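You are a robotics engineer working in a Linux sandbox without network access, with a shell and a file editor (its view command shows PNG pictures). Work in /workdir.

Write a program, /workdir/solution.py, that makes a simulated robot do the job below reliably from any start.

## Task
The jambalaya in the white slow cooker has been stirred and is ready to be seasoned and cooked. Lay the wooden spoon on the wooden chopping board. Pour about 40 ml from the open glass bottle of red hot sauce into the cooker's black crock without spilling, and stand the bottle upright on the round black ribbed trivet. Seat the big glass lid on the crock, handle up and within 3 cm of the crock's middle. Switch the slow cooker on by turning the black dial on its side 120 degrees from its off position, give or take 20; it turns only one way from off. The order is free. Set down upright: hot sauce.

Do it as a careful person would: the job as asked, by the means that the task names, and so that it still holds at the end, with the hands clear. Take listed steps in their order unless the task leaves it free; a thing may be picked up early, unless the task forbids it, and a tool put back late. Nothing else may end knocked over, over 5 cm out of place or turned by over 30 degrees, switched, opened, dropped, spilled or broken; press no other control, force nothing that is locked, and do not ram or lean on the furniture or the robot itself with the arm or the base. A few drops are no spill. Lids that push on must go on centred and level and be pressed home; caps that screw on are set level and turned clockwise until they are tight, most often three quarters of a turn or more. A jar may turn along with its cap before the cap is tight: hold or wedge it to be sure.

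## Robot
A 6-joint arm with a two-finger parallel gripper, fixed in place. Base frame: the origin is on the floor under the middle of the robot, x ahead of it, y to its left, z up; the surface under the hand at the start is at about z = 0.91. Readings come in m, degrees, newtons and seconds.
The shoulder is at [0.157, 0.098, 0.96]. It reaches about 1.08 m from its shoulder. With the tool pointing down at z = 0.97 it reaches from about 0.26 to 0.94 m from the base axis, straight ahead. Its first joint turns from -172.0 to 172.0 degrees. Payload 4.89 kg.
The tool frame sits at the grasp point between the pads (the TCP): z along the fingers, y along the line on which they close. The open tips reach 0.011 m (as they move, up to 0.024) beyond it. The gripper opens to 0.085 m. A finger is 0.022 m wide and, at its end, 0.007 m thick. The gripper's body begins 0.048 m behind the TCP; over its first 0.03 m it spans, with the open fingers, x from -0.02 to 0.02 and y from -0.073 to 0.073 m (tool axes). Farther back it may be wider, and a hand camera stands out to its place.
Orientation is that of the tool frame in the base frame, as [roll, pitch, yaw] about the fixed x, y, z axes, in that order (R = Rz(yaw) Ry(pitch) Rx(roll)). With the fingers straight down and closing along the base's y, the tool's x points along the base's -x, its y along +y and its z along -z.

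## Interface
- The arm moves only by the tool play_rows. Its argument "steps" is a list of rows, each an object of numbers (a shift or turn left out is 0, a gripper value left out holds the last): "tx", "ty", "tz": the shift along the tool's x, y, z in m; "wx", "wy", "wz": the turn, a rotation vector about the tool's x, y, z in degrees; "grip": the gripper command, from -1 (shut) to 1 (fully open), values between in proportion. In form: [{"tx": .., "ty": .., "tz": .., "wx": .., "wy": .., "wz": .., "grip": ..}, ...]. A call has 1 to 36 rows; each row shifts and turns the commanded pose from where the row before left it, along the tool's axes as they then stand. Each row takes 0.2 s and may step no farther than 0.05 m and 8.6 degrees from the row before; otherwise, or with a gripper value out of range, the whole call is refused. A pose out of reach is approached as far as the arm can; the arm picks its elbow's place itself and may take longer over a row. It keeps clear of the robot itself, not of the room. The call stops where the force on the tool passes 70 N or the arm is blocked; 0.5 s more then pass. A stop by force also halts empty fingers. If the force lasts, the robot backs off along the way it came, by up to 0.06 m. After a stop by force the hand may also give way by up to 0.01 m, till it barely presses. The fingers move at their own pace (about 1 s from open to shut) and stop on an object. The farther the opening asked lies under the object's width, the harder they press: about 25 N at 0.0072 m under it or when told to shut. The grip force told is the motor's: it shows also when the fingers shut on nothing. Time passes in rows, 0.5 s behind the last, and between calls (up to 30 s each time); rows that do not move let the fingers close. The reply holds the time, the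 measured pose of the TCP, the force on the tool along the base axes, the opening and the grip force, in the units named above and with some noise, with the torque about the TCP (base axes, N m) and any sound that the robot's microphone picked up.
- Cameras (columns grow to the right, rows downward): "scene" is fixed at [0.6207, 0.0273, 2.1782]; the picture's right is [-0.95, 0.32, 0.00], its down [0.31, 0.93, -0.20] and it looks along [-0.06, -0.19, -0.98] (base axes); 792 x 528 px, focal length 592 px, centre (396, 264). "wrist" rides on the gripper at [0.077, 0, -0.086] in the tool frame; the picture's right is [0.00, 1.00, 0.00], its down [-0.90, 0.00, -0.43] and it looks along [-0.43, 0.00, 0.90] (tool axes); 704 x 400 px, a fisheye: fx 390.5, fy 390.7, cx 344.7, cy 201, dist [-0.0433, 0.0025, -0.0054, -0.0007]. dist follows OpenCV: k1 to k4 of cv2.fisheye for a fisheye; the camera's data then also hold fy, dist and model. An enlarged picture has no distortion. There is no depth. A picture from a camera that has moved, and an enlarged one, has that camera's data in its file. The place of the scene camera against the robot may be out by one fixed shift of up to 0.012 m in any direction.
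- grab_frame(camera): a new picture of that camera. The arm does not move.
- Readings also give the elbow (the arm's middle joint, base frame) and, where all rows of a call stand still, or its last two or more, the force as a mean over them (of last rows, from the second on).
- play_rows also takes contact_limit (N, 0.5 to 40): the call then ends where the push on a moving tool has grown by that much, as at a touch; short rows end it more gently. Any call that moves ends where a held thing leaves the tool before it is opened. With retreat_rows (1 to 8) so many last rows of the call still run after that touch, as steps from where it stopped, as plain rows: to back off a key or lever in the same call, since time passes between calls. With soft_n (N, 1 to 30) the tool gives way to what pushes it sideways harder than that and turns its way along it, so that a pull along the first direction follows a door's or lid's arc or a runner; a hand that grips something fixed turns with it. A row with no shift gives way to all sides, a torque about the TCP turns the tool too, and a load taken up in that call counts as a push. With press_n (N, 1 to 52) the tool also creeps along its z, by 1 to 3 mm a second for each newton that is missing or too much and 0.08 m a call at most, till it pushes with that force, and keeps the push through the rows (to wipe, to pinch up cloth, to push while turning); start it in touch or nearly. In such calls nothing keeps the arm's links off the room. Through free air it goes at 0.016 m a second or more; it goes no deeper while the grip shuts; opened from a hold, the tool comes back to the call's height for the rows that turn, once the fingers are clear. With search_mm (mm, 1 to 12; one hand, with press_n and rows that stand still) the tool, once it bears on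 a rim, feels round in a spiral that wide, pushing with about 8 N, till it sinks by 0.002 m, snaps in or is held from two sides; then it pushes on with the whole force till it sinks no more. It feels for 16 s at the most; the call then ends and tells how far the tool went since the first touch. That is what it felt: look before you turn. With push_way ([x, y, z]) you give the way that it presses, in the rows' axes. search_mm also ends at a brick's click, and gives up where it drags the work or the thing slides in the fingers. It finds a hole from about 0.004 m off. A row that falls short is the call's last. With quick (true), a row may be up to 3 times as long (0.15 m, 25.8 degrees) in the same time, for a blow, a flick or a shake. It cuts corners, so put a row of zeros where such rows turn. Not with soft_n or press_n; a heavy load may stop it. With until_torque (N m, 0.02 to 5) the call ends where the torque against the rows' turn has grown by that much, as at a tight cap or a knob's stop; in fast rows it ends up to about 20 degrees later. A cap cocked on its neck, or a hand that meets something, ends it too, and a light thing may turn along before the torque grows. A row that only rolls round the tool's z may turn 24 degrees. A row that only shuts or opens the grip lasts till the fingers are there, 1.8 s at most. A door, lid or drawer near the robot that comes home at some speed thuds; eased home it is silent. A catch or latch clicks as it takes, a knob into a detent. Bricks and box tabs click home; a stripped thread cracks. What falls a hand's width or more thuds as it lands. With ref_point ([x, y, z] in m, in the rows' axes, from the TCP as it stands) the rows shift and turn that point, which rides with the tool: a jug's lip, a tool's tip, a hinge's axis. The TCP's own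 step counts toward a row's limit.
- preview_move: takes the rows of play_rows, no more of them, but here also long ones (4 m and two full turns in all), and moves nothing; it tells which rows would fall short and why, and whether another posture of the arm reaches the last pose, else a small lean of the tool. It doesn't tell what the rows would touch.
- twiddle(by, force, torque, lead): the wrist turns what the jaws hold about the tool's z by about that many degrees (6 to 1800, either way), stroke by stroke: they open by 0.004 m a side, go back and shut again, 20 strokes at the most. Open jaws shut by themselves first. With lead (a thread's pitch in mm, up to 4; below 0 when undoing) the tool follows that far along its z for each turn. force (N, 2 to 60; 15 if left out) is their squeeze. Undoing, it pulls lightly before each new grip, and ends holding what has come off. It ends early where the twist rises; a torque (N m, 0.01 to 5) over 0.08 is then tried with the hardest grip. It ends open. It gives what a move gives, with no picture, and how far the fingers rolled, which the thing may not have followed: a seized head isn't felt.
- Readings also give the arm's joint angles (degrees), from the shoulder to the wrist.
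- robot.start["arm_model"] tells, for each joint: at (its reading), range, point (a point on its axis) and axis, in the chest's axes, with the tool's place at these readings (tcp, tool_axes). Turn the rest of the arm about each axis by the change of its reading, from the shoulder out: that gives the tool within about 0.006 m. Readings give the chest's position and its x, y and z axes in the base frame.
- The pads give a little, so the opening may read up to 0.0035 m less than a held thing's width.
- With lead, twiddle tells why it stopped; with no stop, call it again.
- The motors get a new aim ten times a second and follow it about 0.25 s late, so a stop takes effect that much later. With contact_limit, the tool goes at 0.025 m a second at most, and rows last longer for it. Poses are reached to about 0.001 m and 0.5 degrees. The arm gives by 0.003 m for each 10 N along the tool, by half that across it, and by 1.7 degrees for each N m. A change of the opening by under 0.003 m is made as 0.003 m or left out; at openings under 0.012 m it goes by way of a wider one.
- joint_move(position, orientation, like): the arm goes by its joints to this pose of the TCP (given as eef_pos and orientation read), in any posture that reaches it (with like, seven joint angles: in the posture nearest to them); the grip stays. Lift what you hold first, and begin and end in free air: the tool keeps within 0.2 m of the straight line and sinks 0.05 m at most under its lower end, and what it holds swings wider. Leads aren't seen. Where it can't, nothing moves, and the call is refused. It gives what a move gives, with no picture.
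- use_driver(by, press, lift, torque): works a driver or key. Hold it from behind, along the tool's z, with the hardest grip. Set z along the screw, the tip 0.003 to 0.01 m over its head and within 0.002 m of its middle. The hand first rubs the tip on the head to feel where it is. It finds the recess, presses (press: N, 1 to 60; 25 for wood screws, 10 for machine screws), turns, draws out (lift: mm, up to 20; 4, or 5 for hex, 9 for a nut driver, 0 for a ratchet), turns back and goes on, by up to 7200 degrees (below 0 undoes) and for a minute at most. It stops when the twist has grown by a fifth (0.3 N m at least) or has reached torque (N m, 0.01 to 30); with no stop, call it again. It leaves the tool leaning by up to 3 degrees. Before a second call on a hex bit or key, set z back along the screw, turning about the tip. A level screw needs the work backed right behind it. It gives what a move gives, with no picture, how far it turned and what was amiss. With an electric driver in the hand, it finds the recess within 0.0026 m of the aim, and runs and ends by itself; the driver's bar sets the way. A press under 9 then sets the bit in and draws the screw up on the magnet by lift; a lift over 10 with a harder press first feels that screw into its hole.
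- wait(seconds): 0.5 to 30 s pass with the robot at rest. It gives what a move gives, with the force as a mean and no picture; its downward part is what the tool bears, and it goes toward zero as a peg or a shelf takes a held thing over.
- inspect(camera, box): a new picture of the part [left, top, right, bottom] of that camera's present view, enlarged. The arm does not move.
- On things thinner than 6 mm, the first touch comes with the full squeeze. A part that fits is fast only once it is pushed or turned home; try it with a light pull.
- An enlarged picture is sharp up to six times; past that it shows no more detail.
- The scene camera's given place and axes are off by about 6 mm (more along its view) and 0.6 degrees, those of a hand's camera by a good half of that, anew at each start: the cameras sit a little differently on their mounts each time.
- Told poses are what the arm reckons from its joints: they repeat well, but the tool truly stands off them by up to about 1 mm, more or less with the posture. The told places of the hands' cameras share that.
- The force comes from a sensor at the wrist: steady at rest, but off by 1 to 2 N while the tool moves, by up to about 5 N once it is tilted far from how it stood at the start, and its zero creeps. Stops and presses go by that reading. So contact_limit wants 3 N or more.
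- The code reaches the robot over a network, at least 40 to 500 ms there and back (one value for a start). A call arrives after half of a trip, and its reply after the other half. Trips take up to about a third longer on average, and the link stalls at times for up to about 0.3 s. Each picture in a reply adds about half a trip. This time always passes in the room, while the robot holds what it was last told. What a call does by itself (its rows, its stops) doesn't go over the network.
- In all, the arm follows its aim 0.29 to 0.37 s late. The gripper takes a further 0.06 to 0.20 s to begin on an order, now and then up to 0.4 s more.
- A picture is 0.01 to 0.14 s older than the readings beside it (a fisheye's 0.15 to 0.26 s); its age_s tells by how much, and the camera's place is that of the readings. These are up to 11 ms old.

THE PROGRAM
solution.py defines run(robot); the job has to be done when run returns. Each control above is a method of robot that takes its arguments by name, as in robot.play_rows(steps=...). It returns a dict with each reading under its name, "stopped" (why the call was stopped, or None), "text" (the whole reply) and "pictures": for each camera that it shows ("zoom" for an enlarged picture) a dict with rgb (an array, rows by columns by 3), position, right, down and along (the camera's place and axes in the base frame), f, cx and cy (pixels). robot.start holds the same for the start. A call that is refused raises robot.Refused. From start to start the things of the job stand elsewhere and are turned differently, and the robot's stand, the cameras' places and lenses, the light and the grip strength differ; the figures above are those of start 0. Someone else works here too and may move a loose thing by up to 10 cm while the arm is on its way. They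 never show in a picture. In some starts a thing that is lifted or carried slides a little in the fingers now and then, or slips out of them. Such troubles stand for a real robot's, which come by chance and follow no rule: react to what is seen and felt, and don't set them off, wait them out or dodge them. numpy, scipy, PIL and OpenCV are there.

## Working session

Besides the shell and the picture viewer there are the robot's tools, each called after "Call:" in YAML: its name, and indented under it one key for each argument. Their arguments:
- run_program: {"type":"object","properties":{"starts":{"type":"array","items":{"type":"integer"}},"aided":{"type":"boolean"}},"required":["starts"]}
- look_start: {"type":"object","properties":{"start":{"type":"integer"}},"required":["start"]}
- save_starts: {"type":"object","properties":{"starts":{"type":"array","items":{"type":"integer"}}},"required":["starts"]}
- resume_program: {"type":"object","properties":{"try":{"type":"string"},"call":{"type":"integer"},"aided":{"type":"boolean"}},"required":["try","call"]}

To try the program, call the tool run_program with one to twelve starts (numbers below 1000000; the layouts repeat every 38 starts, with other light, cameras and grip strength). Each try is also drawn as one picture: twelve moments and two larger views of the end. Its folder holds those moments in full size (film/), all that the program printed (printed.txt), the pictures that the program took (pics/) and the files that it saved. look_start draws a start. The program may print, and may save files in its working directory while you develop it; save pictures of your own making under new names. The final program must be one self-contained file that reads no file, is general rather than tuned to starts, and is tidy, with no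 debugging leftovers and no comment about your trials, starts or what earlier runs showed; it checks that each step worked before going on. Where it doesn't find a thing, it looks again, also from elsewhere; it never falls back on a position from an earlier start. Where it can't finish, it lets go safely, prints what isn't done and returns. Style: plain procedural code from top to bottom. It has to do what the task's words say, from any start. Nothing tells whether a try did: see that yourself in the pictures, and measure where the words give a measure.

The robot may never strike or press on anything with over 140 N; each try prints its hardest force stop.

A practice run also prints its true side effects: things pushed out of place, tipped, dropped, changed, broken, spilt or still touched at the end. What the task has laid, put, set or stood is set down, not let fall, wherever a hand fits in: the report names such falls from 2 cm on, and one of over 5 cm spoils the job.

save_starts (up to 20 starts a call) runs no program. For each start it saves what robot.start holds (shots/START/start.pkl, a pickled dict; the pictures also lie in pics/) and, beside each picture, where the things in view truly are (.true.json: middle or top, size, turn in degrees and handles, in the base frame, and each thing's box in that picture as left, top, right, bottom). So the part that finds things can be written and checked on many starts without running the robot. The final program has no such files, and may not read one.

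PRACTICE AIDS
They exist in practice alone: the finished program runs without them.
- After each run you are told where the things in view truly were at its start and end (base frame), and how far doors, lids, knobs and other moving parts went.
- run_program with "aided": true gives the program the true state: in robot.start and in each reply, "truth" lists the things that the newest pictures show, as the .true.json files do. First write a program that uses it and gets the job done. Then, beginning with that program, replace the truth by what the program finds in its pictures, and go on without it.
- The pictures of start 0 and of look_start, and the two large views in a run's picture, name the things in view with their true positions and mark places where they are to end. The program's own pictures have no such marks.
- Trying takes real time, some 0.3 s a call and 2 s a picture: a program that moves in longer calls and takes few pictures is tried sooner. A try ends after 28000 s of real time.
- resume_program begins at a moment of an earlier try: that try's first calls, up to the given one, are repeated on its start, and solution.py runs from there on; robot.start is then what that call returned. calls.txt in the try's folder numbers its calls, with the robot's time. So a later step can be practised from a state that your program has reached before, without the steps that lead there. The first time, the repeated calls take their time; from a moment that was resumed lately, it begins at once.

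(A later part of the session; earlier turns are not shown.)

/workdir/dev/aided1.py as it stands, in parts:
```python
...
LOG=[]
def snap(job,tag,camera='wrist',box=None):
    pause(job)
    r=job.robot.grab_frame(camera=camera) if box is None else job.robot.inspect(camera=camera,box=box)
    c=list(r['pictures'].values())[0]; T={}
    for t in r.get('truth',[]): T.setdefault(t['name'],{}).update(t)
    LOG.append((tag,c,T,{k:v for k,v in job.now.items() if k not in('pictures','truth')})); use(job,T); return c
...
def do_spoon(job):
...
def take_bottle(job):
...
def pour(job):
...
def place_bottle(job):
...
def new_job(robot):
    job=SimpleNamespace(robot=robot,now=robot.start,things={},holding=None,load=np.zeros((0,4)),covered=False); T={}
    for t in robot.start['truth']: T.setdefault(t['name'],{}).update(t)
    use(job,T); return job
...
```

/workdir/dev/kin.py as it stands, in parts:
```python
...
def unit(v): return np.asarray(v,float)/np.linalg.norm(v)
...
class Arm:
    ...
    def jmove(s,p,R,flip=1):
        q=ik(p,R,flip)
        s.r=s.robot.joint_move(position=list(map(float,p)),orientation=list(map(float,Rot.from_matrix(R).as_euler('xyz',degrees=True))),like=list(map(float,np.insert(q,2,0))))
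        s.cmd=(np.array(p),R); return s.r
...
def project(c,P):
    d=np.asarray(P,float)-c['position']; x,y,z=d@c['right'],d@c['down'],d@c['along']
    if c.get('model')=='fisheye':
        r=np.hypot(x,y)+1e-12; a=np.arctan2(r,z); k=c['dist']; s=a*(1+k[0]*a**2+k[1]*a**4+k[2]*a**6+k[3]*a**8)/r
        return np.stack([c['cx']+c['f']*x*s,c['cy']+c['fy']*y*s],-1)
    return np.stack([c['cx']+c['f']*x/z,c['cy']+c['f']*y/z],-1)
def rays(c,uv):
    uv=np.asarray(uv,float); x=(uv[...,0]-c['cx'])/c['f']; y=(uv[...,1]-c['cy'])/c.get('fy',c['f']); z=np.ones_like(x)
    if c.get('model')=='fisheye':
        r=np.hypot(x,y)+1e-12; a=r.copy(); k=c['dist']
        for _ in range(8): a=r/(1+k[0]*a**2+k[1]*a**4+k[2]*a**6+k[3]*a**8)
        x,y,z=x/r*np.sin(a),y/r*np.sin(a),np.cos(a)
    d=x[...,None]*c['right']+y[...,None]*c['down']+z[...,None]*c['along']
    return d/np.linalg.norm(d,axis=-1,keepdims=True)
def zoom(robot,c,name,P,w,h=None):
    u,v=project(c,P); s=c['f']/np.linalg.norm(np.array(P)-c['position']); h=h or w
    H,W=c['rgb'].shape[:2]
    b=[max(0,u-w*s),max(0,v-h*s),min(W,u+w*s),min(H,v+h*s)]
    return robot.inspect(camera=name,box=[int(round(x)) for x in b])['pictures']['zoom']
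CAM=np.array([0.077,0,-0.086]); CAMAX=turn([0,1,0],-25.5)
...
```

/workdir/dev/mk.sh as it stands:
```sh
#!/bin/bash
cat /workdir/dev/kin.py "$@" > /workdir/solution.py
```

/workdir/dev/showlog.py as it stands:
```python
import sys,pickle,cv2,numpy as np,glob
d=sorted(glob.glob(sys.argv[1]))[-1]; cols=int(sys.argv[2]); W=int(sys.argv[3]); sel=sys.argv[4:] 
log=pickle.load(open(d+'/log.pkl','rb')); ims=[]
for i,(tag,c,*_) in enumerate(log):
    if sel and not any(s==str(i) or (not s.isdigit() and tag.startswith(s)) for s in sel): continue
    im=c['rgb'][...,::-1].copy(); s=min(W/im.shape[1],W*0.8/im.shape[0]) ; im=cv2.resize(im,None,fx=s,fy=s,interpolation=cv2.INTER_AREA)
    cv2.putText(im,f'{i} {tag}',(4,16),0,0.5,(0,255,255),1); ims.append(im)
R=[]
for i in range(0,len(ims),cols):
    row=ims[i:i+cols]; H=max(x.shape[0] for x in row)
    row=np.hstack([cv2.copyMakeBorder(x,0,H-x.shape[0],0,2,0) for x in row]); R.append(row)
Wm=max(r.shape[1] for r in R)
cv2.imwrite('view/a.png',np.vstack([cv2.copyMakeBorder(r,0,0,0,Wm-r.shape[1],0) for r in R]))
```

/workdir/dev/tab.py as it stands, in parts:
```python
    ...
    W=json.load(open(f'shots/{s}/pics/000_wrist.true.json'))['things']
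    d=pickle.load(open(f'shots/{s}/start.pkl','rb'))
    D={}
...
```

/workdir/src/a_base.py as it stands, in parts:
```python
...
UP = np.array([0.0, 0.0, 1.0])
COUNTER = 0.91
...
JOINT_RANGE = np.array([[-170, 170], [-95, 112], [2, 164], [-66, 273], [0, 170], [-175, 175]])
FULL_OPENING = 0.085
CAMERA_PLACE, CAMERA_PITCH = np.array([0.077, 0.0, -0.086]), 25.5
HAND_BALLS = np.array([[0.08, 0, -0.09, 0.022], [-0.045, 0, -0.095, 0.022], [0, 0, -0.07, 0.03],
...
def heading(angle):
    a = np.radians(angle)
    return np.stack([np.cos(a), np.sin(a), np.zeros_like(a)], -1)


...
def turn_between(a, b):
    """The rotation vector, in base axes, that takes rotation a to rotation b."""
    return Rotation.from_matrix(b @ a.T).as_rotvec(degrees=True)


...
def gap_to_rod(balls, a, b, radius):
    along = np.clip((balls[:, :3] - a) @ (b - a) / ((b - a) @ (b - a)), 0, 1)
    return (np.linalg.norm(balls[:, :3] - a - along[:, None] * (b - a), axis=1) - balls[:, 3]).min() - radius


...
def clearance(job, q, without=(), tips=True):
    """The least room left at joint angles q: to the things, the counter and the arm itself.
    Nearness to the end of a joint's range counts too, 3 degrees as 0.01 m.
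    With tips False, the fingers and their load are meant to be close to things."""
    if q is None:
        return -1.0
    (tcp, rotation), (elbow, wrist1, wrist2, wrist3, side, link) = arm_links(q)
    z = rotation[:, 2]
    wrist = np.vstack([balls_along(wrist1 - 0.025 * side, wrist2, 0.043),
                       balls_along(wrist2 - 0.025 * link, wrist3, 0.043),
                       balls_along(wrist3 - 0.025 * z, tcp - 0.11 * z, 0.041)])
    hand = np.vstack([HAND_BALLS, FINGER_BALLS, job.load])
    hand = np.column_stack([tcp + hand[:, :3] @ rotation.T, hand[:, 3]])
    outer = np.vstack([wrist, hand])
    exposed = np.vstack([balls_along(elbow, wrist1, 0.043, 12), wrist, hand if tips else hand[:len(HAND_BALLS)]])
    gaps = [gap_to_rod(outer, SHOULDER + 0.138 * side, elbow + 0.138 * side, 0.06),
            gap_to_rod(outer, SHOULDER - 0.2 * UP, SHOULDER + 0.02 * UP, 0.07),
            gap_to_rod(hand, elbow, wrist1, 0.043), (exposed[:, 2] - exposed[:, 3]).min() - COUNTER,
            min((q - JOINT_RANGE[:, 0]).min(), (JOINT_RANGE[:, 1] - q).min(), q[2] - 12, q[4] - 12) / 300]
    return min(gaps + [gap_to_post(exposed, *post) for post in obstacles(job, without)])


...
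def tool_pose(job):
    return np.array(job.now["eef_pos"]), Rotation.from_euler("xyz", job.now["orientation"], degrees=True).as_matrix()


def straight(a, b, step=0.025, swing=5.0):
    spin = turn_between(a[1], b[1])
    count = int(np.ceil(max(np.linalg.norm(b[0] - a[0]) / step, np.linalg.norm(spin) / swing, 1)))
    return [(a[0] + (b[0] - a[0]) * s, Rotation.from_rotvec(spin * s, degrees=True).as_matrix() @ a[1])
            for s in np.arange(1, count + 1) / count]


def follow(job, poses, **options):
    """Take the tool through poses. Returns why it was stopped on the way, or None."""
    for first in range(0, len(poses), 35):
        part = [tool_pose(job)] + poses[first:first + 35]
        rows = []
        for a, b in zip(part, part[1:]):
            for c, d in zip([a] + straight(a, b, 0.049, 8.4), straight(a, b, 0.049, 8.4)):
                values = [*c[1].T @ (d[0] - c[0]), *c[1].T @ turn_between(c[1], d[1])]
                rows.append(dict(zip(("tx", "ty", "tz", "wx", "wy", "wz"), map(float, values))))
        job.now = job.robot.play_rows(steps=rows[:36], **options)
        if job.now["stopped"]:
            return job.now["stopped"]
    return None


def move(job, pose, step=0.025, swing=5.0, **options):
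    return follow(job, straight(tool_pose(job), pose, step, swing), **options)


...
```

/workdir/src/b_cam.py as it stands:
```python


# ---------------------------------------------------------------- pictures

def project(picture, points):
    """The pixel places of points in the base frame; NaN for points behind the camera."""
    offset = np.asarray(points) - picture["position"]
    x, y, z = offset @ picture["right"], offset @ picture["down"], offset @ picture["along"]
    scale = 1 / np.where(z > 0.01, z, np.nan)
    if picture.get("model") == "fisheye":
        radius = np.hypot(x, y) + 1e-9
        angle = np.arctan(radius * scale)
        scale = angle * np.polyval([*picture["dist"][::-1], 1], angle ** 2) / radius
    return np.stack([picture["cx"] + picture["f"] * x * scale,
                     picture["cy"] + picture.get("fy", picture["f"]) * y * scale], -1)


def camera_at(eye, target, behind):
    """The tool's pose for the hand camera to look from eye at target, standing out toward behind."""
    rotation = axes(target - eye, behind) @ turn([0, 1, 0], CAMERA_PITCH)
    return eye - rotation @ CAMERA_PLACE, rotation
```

View /workdir/view/a.png

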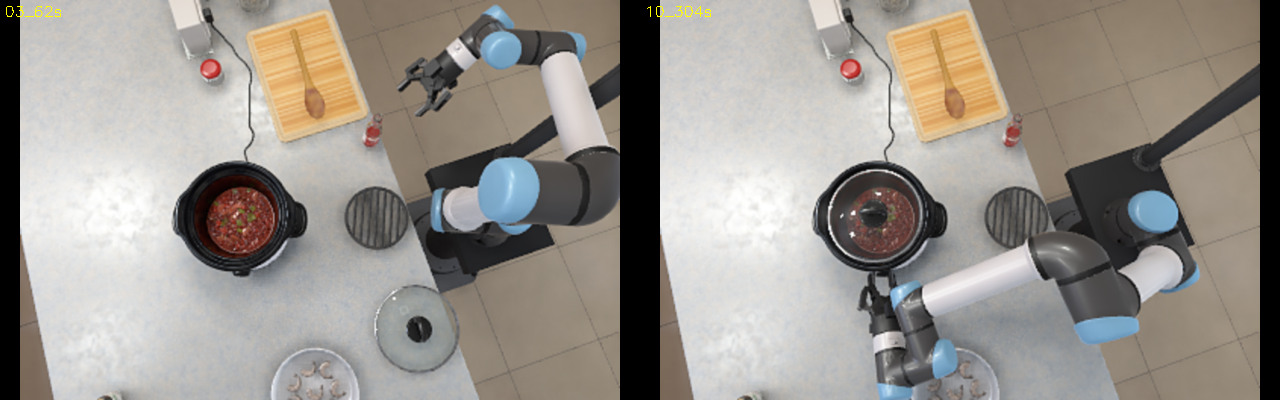

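```bash
cd /workdir; python3 - <<'E'
import sys; sys.path.insert(0,'/workdir/dev')
from kin import *
def cam(s): return pickle.load(open(f'shots/{s}/start.pkl','rb'))['pictures']['scene']
# mast axis points read off the sheets (sheet px / 0.8)
obs={17:[(1076-634,1030-844),(1097-634,850-844)],3:[(349,518-422),(356,425-422)],9:[(155,1548-1266),(50,1553-1266)],2:[(1432-1268,410),(1388-1268,240)],16:[(1038-634,942-844),(1070-634,848-844)],25:[(1775-1268,603-422),(1895-1268,538-422)],11:[(755-634,415),(692-634,190)]}
A=[];b=[]
for s,(p,q) in obs.items():
    c=cam(s); d=rays(c,np.array([p,q])/0.8); n=unit(np.cross(d[0],d[1])); print(s,n.round(3))
    A.append(n[:2]); b.append(n[:2]@c['position'][:2])
m=np.linalg.lstsq(np.array(A),np.array(b),rcond=None)[0]; print(m, np.array(A)@m-b)
ims=[]
for s in (2,11,9,28):
    c=cam(s); im=c['rgb'][...,::-1].copy()
    for z in np.arange(0.8,1.8,0.1):
        u=project(c,[*m,z]).astype(int); cv2.circle(im,u,3,(0,255,0),-1); cv2.putText(im,'%.1f'%z,u+[8,0],0,0.45,(0,255,255),1)
        for dy in (-0.1,0.1):
            if z>1.45: cv2.circle(im,project(c,[m[0],m[1]+dy,z]).astype(int),2,(0,0,255),-1)
    ims.append(im[:,:400])
cv2.imwrite('view/a.png',np.hstack(ims))
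E
```

```text
17 [-0.45   0.892  0.045]
3 [-0.226  0.974  0.019]
9 [ 0.339  0.94  -0.028]
2 [ 0.785 -0.619  0.009]
16 [-0.28   0.96  -0.003]
25 [-0.263  0.965  0.006]
11 [ 0.896 -0.445  0.001]
[-0.0757591  -0.17837721] [ 0.01993794  0.01816995 -0.02335043  0.0208672  -0.00142288  0.00343193
  0.00572538]
```

View /workdir/view/a.png

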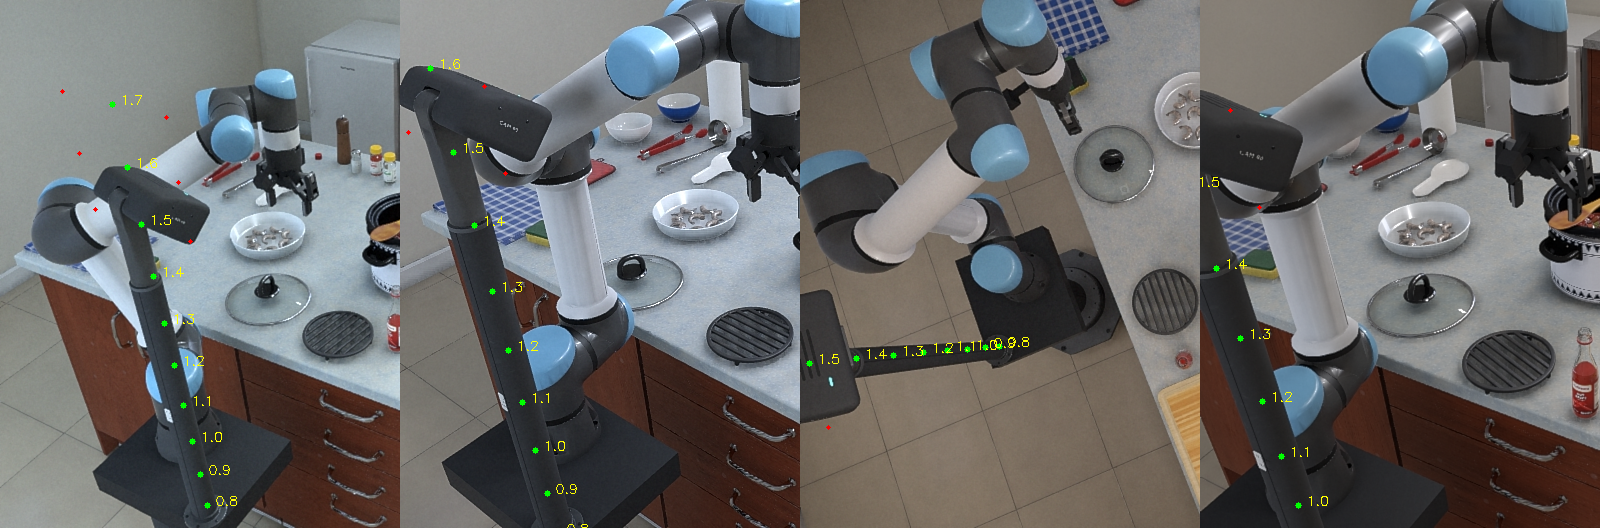

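```bash
cd /workdir; python3 - <<'E'
s=open('src/a_base.py').read()
s=s.replace('''FULL_OPENING = 0.085
''','''MAST_FOOT, MAST_HEAD = np.array([-0.09, -0.185, 0.8]), np.array([0.0, -0.185, 1.56])
FULL_OPENING = 0.085
''')
s=s.replace('''            gap_to_rod(hand, elbow, wrist1, 0.043), (exposed[:, 2] - exposed[:, 3]).min() - COUNTER,
''','''            gap_to_rod(hand, elbow, wrist1, 0.043), (exposed[:, 2] - exposed[:, 3]).min() - COUNTER,
            gap_to_rod(exposed, MAST_FOOT, MAST_FOOT + 0.8 * UP, 0.035),
            gap_to_rod(exposed, MAST_HEAD - 0.08 * heading(90), MAST_HEAD + 0.08 * heading(90), 0.09),
''')
a=s.index('def follow('); b=s.index('def move(')
s=s[:a]+'''def rows_through(poses):
    """The rows, each in the tool's own axes, that lead from the first pose through the others."""
    fine = poses[:1]
    for pose in poses[1:]:
        fine += straight(fine[-1], pose, 0.049, 8.4)
    steps = ([*a[1].T @ (b[0] - a[0]), *a[1].T @ turn_between(a[1], b[1])] for a, b in zip(fine, fine[1:]))
    return [dict(zip(("tx", "ty", "tz", "wx", "wy", "wz"), map(float, step))) for step in steps]


def follow(job, poses, **options):
    """Take the tool through poses. Returns why it was stopped on the way, or None."""
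    rows = rows_through([tool_pose(job)] + poses)
    for first in range(0, len(rows), 36):
        job.now = job.robot.play_rows(steps=rows[first:first + 36], **options)
        stop = job.now["stopped"] or next((str(job.now[key]) for key in job.now if "out of reach" in key), None)
        if stop:
            return stop
    return None


'''+s[b:]
open('src/a_base.py','w').write(s)
E
cat src/a_base.py src/b_cam.py dev/aided1.py > solution.py
cat >> solution.py <<'E'
def run(robot):
    job=new_job(robot)
    try:
        snap(job,'start'); do_spoon(job); take_bottle(job); pour(job); place_bottle(job)
    finally: pickle.dump(LOG,open('log.pkl','wb'))
E
```

```text
(no output)
```

Call:
run_program:
  starts: [0]
  aided: true

```text
start 0: the program ran to its end; ended at 199 s after 108 calls; force stops 0; side effects: none; picture: runs/013_start0/film.png
truly, at the start (base frame, m): bamboo spoon middle [0.73, -0.2, 1.113], turned 165.0 degrees; chopping board top [0.45, -0.59, 0.92], turned -93.0 degrees; hot sauce bottle middle [0.335, -0.331, 1.001], turned 172.0 degrees; stoneware crock middle [0.75, -0.2, 1.043], turned 161.0 degrees; trivet top [0.397, -0.107, 0.928], turned 66.0 degrees; glass lid middle [0.394, 0.212, 0.949], turned 87.0 degrees; crock rim top [0.75, -0.2, 1.097], turned -90.0 degrees; heat dial middle [0.794, -0.074, 0.978], turned to 0.0 degrees (shut 0.0, open 180.0); trivet middle [0.397, -0.107, 0.919], turned 66.0 degrees
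truly, at the end (base frame, m): bamboo spoon middle [0.45, -0.588, 0.925], turned 87.0 degrees; chopping board top [0.45, -0.59, 0.92], turned -93.0 degrees; hot sauce bottle middle [0.397, -0.107, 1.019], turned 176.0 degrees; stoneware crock middle [0.75, -0.2, 1.043], turned 161.0 degrees; trivet top [0.397, -0.107, 0.928], turned 66.0 degrees; glass lid middle [0.394, 0.212, 0.949], turned 87.0 degrees; crock rim top [0.75, -0.2, 1.097], turned -90.0 degrees; heat dial middle [0.794, -0.074, 0.978], turned to 0.0 degrees (shut 0.0, open 180.0); trivet middle [0.397, -0.107, 0.919], turned 66.0 degrees; top island drawer unit drawer middle [0.541, -0.23, 0.778], slid to 0.0 (shut 0.0, open 0.475); bamboo chopping board middle [0.45, -0.59, 0.915], turned -90.0 degrees
truly, parts that move: heat dial turns from 0 (shut) to 180 (open) degrees: 0 at the start, 0 to 0 on the way, 0 at the end; kitchen timer's dial turns from 0 (shut) to 355 (open) degrees: 0 at the start, 0 to 0 on the way, 0 at the end; top island drawer unit drawer slides from 0 (shut) to 475 (open) mm: 0 at the start, 0 to 0 on the way, 0 at the end; second island drawer unit drawer slides from 0 (shut) to 475 (open) mm: 0 at the start, 0 to 0 on the way, 0 at the end
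1.1267] [-0.3, 0.1, -0.1] 0.0283 25.1 None
lifted 23.5 [ 0.7001 -0.192   1.1957] [0.8, -0.3, -1.2] 0.0283 25.2 None
spoon down 39.5 [ 0.4512 -0.5594  0.9456] [0.3, -0.2, 0.4] 0.0283 24.5 stopped in row 8: the force on the tool changed by as much as was asked; the commanded pose now lies on the row's line, as far along as the tool got
[ 0.45134211 -0.55976015  0.9367    ]
at bottle 62.4 [ 0.3343 -0.3314  0.9985] [-0.6, 1.0, -3.4] 0.0851 0.0 None
closed bottle 67.3 [ 0.3344 -0.331   0.9986] [0.1, 0.9, -3.2] 0.0444 24.9 None
lifted 72.0 [ 0.3345 -0.3307  1.0781] [-0.2, 1.4, -5.9] 0.0444 25.1 None
pour dir 65.0 [array([-45.,  16.,  66.,  84.,  30., -88.]), array([-45.,  20.,  58.,  51.,  32., -87.]), array([-45.,  27.,  57.,  29.,  33., -84.]), array([-45.,  32.,  56.,  15.,  34., -82.]), array([-45.,  37.,  51.,   1.,  34., -81.])]
tilt 60 cap 154.4 90.6 [ 0.6723 -0.1332  1.2245] [-3.0, 2.0, -6.2] 0.0444 24.7 None
tilt 72 cap 152.2 94.7 [ 0.667  -0.1281  1.2057] [-3.2, 2.0, -5.3] 0.0444 24.3 None
    96.1 [-3.12  1.99 -5.54]
    98.7 [-3.13  1.97 -5.55]
tilt 80 cap 130.2 102.3 [ 0.6642 -0.1259  1.1981] [-3.5, 2.9, -5.2] 0.0444 24.9 None
    102.3 [-3.45  3.   -5.36]
    104.2 [-3.46  3.01 -5.34]
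    106.1 [-3.45  2.99 -5.34]
    108.0 [-3.41  3.   -5.35]
tilt 84 cap 96.3 113.5 [ 0.6643 -0.126   1.197 ] [-3.7, 2.5, -5.0] 0.0444 24.2 None
    113.5 [-3.76  2.7  -5.07]
    115.4 [-3.74  2.69 -5.06]
    117.3 [-3.75  2.69 -5.03]
    119.3 [-3.8   2.71 -5.02]
    121.3 [-3.81  2.7  -4.98]
    123.2 [-3.8   2.74 -5.02]
tilt 88 cap 55.6 128.7 [ 0.6639 -0.1252  1.1981] [-3.8, 2.5, -5.2] 0.0444 24.1 None
    128.7 [-3.87  2.53 -5.17]
    130.7 [-3.85  2.51 -5.09]
    132.6 [-3.84  2.51 -5.06]
    134.5 [-3.86  2.52 -5.02]
    136.4 [-3.86  2.5  -5.01]
    138.3 [-3.91  2.48 -5.01]
    140.3 [-3.88  2.52 -4.98]
    142.2 [-3.91  2.53 -4.98]
    144.1 [-3.9   2.54 -5.  ]
    146.0 [-3.88  2.54 -5.  ]
    149.4 [-3.85  2.51 -4.99]
    151.9 [-3.81  2.53 -4.98]
    153.8 [-3.82  2.53 -5.  ]
    155.8 [-3.82  2.51 -5.  ]
    157.7 [-3.78  2.53 -5.  ]
tilt 75 cap 148.3 163.7 [ 0.6661 -0.1268  1.2029] [-4.0, 3.2, -5.1] 0.0444 24.5 None
tilt 0 cap 157.2 172.1 [ 0.7327 -0.187   1.306 ] [-0.2, 1.9, -5.0] 0.0444 24.0 None
bottle down 190.8 [ 0.3972 -0.1072  1.0161] [-0.4, 1.3, -2.3] 0.0444 24.2 stopped in row 8: the force on the tool changed by as much as was asked; the commanded pose now lies on the row's line, as far along as the tool got
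[ 0.39640067 -0.10702843  1.0166    ]
```

```bash
cd /workdir; python3 dev/showlog.py 'runs/013*' 4 480 bottlepre bottleheld z trivet bottleput
```

```text
(no output)
```

View /workdir/view/a.png

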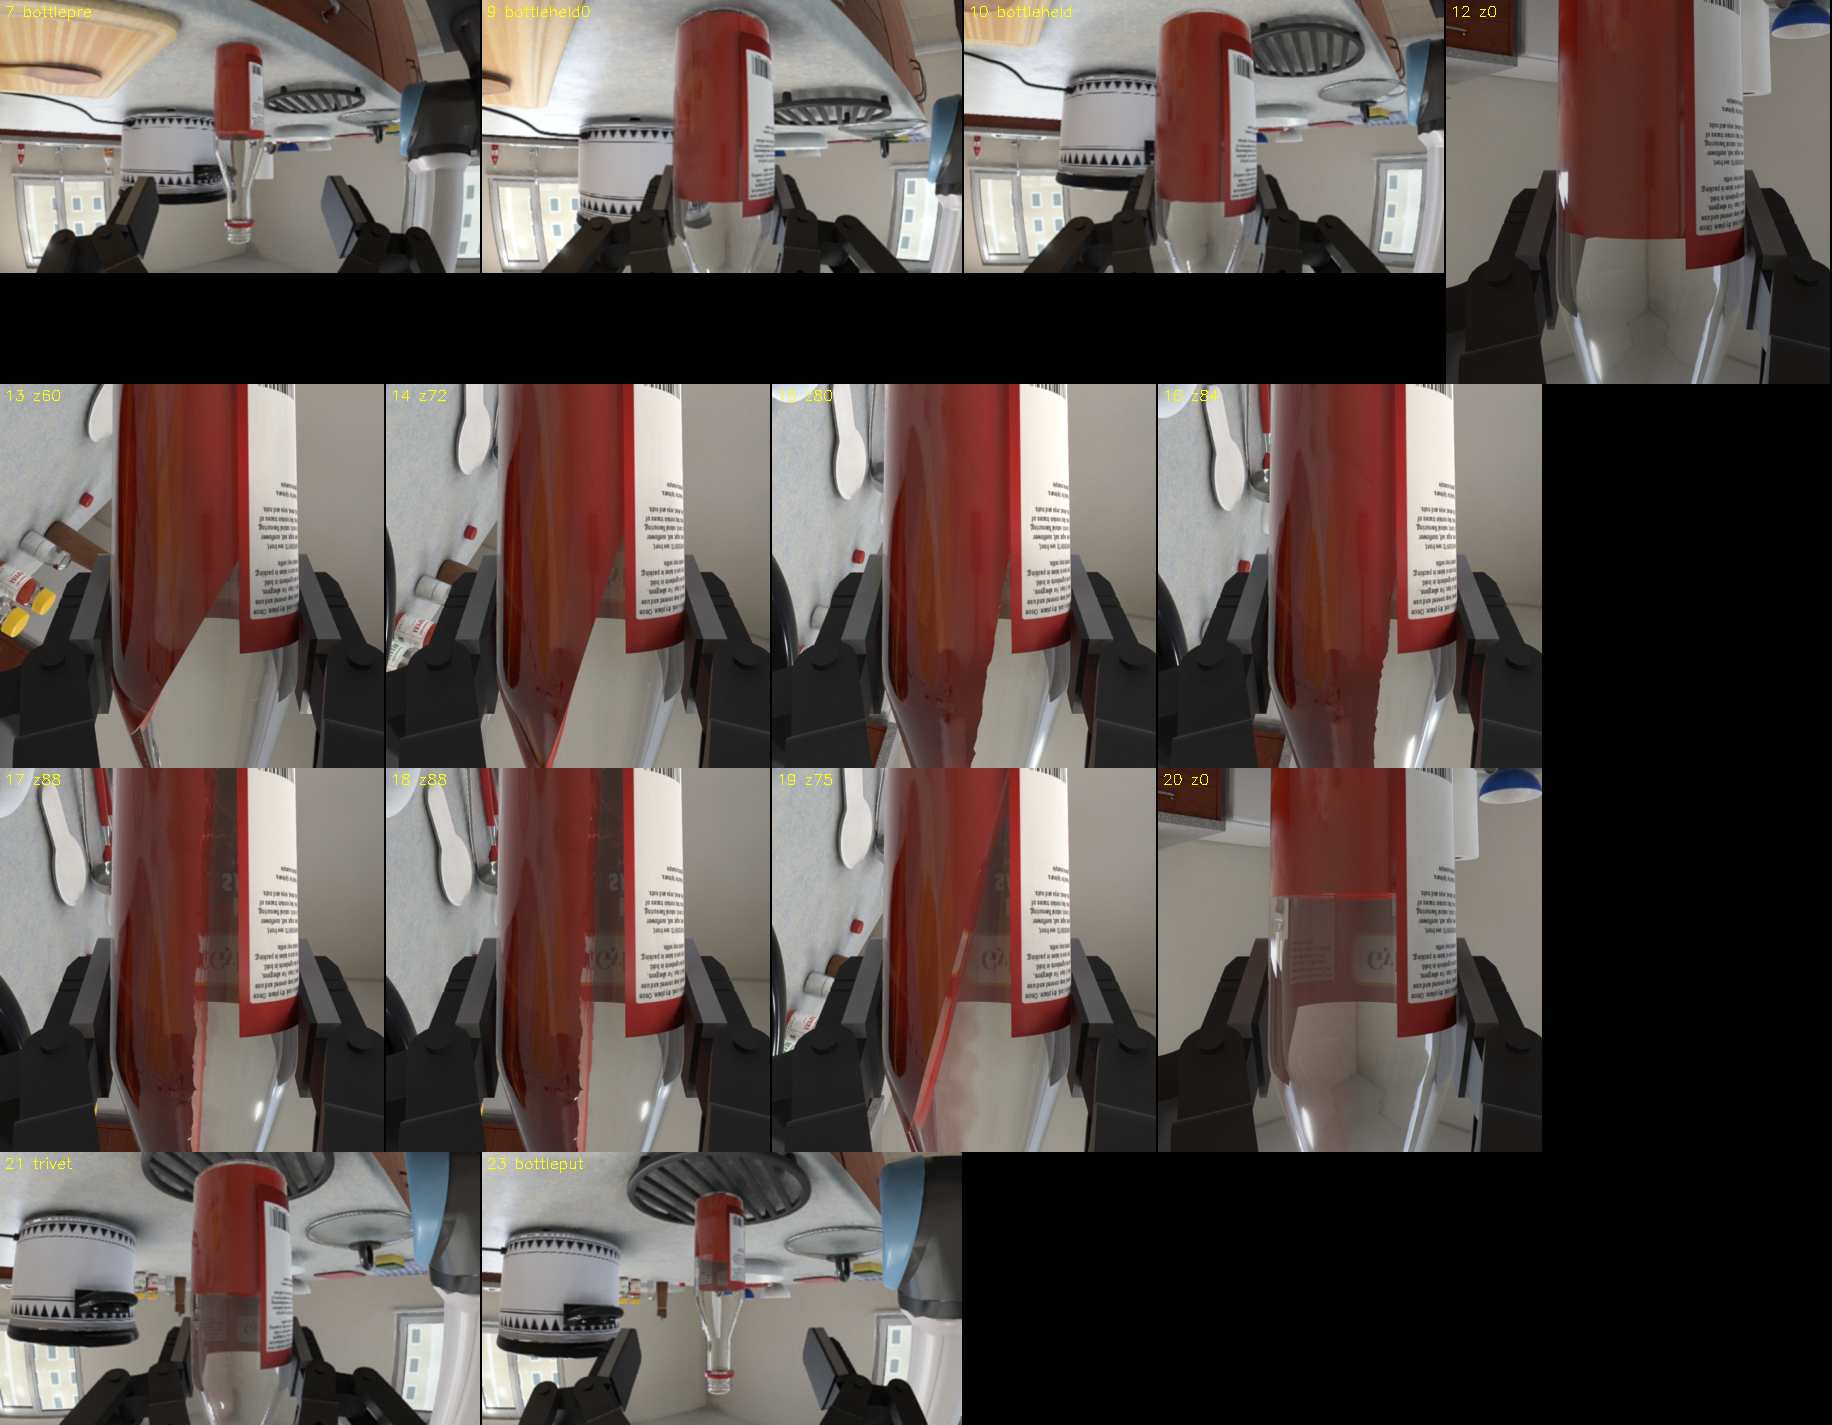

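```bash
cd /workdir; python3 - <<'E'
import sys; sys.path.insert(0,'/workdir/dev')
from kin import *
ims=[]
for s in (0,1,5,7,19,27):
    d=pickle.load(open(f'shots/{s}/start.pkl','rb')); c=d['pictures']['wrist']; p,R=pose(d)
    print(s,((c['position']-p)@R).round(4),(c['along']@R).round(3),(c['right']@R).round(3),c['f'],c['cx'],c['cy'],d['opening'])
    k=3; im=cv2.resize(c['rgb'][...,::-1],None,fx=k,fy=k,interpolation=cv2.INTER_CUBIC); im=(255*(im/255.)**0.6).astype(np.uint8)
    for sg in (1,-1):
        P=[(0.011,0.05,-0.026),(0.011,0.05,0.011),(0.011,0.0425,0.011),(-0.011,0.0425,0.011),(-0.011,0.0425,-0.026)]
        P=np.array(P)*[1,sg,1]; uv=project(c,p+P@R.T)*k
        cv2.polylines(im,[uv.astype(np.int32)],False,(0,255,0),1)
    ims.append(np.hstack([im[240*k:,150*k:250*k],im[240*k:,450*k:550*k]]))
cv2.imwrite('view/a.png',np.vstack([np.hstack(ims[:3]),np.hstack(ims[3:])]))
E
```

```text
0 [ 0.0772  0.0007 -0.0865] [-0.43   0.001  0.903] [ 0.002  1.    -0.   ] 390.5 344.7 201.0 0.0851
1 [ 0.0762  0.0001 -0.0862] [-0.43   0.     0.903] [0.001 1.    0.   ] 390.5 344.7 201.0 0.0853
5 [ 0.0767 -0.0005 -0.0861] [-0.432  0.001  0.902] [ 0.001  1.    -0.001] 390.5 344.7 201.0 0.0851
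7 [ 0.077   0.0007 -0.0862] [-0.429 -0.001  0.903] [0.    1.    0.001] 390.5 344.7 201.0 0.085
19 [ 0.077  -0.0009 -0.0863] [-0.43  -0.002  0.903] [-0.001  1.     0.002] 390.5 344.7 201.0 0.0851
27 [ 0.0772 -0.0001 -0.0864] [-0.43  -0.001  0.903] [-0.001  1.     0.   ] 390.5 344.7 201.0 0.0852
```

View /workdir/view/a.png

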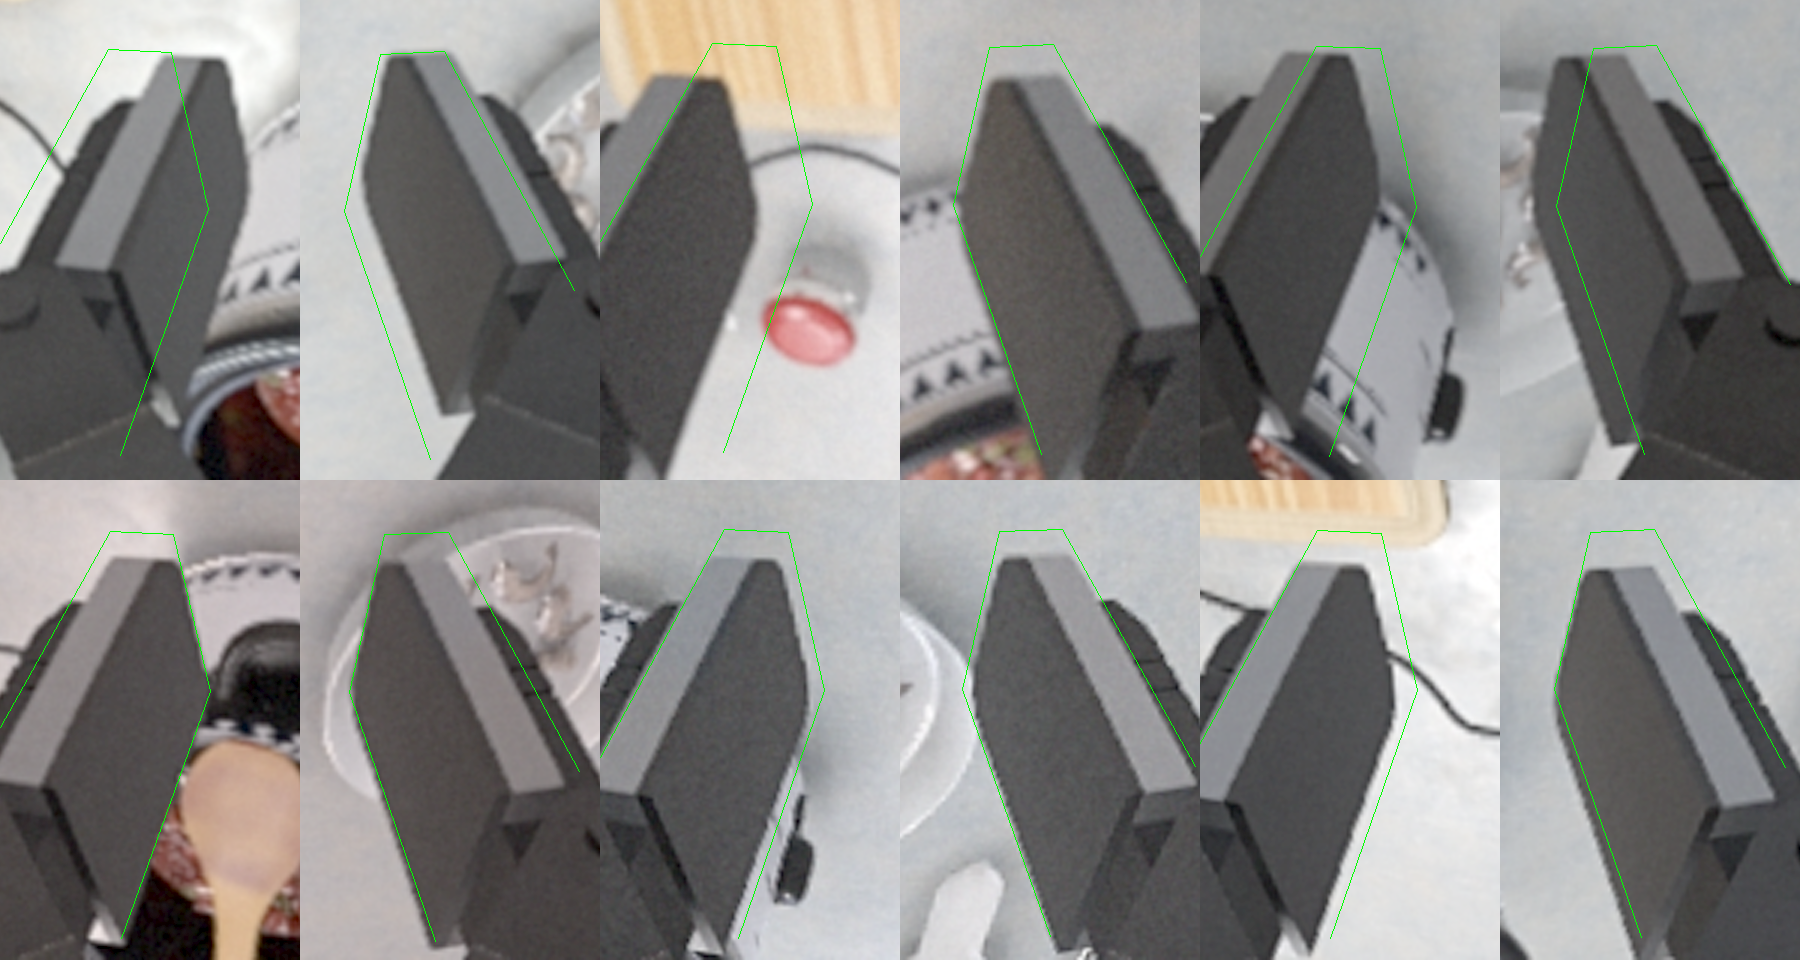

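```bash
cd /workdir; cat > dev/data.py <<'E'
import json,pickle,numpy as np
def start(s):
    D={}
    for f in ('wrist','scene'):
        for t in json.load(open(f'/workdir/shots/{s}/pics/000_{f}.true.json'))['things']: D.setdefault(t['name'],{}).update(t)
    return pickle.load(open(f'/workdir/shots/{s}/start.pkl','rb')),D
NAMES={'crock':'stoneware crock','spoon':'bamboo spoon','board':'chopping board','bottle':'hot sauce bottle','trivet':'trivet','lid':'glass lid'}
def tp(D,k):
    t=D[NAMES[k]]; p=np.array(t.get('centre',t.get('top')),float); p[2]=t['foot_top_z'][0] if k in('spoon','bottle','lid') else 0.91
    return p,t['yaw']
E
python3 - <<'E'
import sys; sys.path.insert(0,'/workdir/dev')
from kin import *; from data import *
out={}
for s in range(40):
    d,D=start(s)
    for cn in ('scene','wrist'):
        c=d['pictures'][cn]; im=cv2.GaussianBlur(c['rgb'].astype(np.float32),(0,0),0.8)
        v=im.min(2); lo,hi=np.percentile(v,[70,90]); W=np.median(im[(v>=lo)&(v<=hi)],0)
        def col(P):
            uv=project(c,P).astype(int); ok=(uv[:,0]>0)&(uv[:,1]>0)&(uv[:,0]<im.shape[1])&(uv[:,1]<(im.shape[0] if cn=='scene' else 255))
            if ok.mean()<0.7: return None
            return np.median(im[uv[ok,1],uv[ok,0]],0)/W
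        rng=np.random.default_rng(0)
        def disc(p,r0,r1,z): 
            a=rng.uniform(0,360,200); r=rng.uniform(r0,r1,200); return p+np.array([heading(x) for x in a])*r[:,None]+UP*z
        cr=tp(D,'crock')[0]; sp,sy=tp(D,'spoon')
        for n,P in dict(board=disc(tp(D,'board')[0],0,0.08,0.01),trivet=disc(tp(D,'trivet')[0],0,0.07,0.018),tring=disc(tp(D,'trivet')[0],0.11,0.13,0),knob=disc(tp(D,'lid')[0],0,0.02,0.04),glass=disc(tp(D,'lid')[0],0.06,0.1,0.02),rim=disc(cr,0.105,0.125,0.195),food=disc(cr,0,0.06,0.1),bottle=disc(tp(D,'bottle')[0],0,0.008,0.05),spoon=disc(sp+heading(sy)*0.1,0,0.012,0.007)).items():
            x=col(P)
            if x is not None: out.setdefault((cn,n),[]).append([x.mean(),np.log(x[0]/x[1]),np.log(x[1]/x[2])])
        out.setdefault((cn,'W'),[]).append([W.mean(),np.log(W[0]/W[1]),np.log(W[1]/W[2])])
np.set_printoptions(precision=2,suppress=True)
for k,v in sorted(out.items()): v=np.array(v); print(k,len(v),'V',np.percentile(v[:,0],[0,10,50,90,100]),'RG',np.percentile(v[:,1],[0,10,50,90,100]),'GB',np.percentile(v[:,2],[0,10,50,90,100]))
E
```

```text
('scene', 'W') 40 V [127.87 157.27 175.24 195.83 234.58] RG [-0.09 -0.07 -0.03  0.03  0.08] GB [-0.07 -0.05 -0.01  0.02  0.07]
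('scene', 'board') 40 V [0.28 0.84 0.91 1.   1.08] RG [0.01 0.21 0.24 0.26 0.27] GB [-0.02  0.33  0.46  0.51  0.57]
('scene', 'bottle') 40 V [0.36 0.46 0.53 0.81 0.95] RG [0.02 0.14 0.54 0.94 1.12] GB [-0.02  0.02  0.05  0.1   0.12]
('scene', 'food') 40 V [0.16 0.27 0.38 0.48 0.61] RG [0.04 0.11 0.46 0.57 0.68] GB [-0.06  0.01  0.24  0.35  0.4 ]
('scene', 'glass') 40 V [0.66 0.68 0.76 0.82 0.87] RG [-0.05 -0.05 -0.04 -0.03 -0.02] GB [-0.04 -0.01  0.01  0.01  0.03]
('scene', 'knob') 40 V [0.07 0.15 0.19 0.25 0.5 ] RG [-0.04 -0.02  0.01  0.02  0.04] GB [-0.1  -0.05 -0.01 -0.    0.03]
('scene', 'rim') 40 V [0.12 0.14 0.18 0.23 0.4 ] RG [-0.02  0.02  0.08  0.22  0.29] GB [-0.12 -0.09 -0.04  0.04  0.1 ]
('scene', 'spoon') 40 V [0.53 0.58 0.62 0.71 0.73] RG [0.28 0.33 0.38 0.43 0.49] GB [0.29 0.32 0.45 0.59 0.63]
('scene', 'tring') 40 V [0.74 0.75 0.85 0.96 1.03] RG [-0.02 -0.01  0.    0.01  0.03] GB [-0.05 -0.01  0.    0.01  0.02]
('scene', 'trivet') 40 V [0.3  0.35 0.41 0.55 0.68] RG [-0.02 -0.01  0.01  0.02  0.04] GB [-0.08 -0.02 -0.01  0.01  0.03]
('wrist', 'W') 40 V [136.01 142.43 161.12 180.55 202.47] RG [-0.07 -0.05 -0.03  0.01  0.07] GB [-0.04 -0.03 -0.01  0.02  0.04]
('wrist', 'board') 28 V [0.88 0.93 1.01 1.07 1.09] RG [0.22 0.22 0.25 0.26 0.26] GB [0.37 0.37 0.45 0.48 0.5 ]
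('wrist', 'bottle') 37 V [0.38 0.46 0.5  0.84 1.03] RG [0.06 0.18 0.84 1.   1.02] GB [-0.04  0.01  0.09  0.15  0.18]
('wrist', 'glass') 39 V [0.7  0.78 0.82 0.85 0.9 ] RG [-0.04 -0.04 -0.03 -0.03 -0.02] GB [-0.02 -0.01  0.    0.01  0.02]
('wrist', 'knob') 40 V [0.12 0.14 0.17 0.21 0.23] RG [-0.03 -0.01  0.02  0.05  0.07] GB [-0.06 -0.05 -0.01  0.02  0.03]
('wrist', 'tring') 35 V [0.89 0.9  0.96 1.03 1.07] RG [-0.01 -0.01  0.    0.01  0.02] GB [-0.02 -0.01  0.    0.01  0.01]
('wrist', 'trivet') 39 V [0.35 0.4  0.48 0.54 0.68] RG [-0.01 -0.    0.01  0.02  0.02] GB [-0.05 -0.03 -0.01  0.01  0.03]
```

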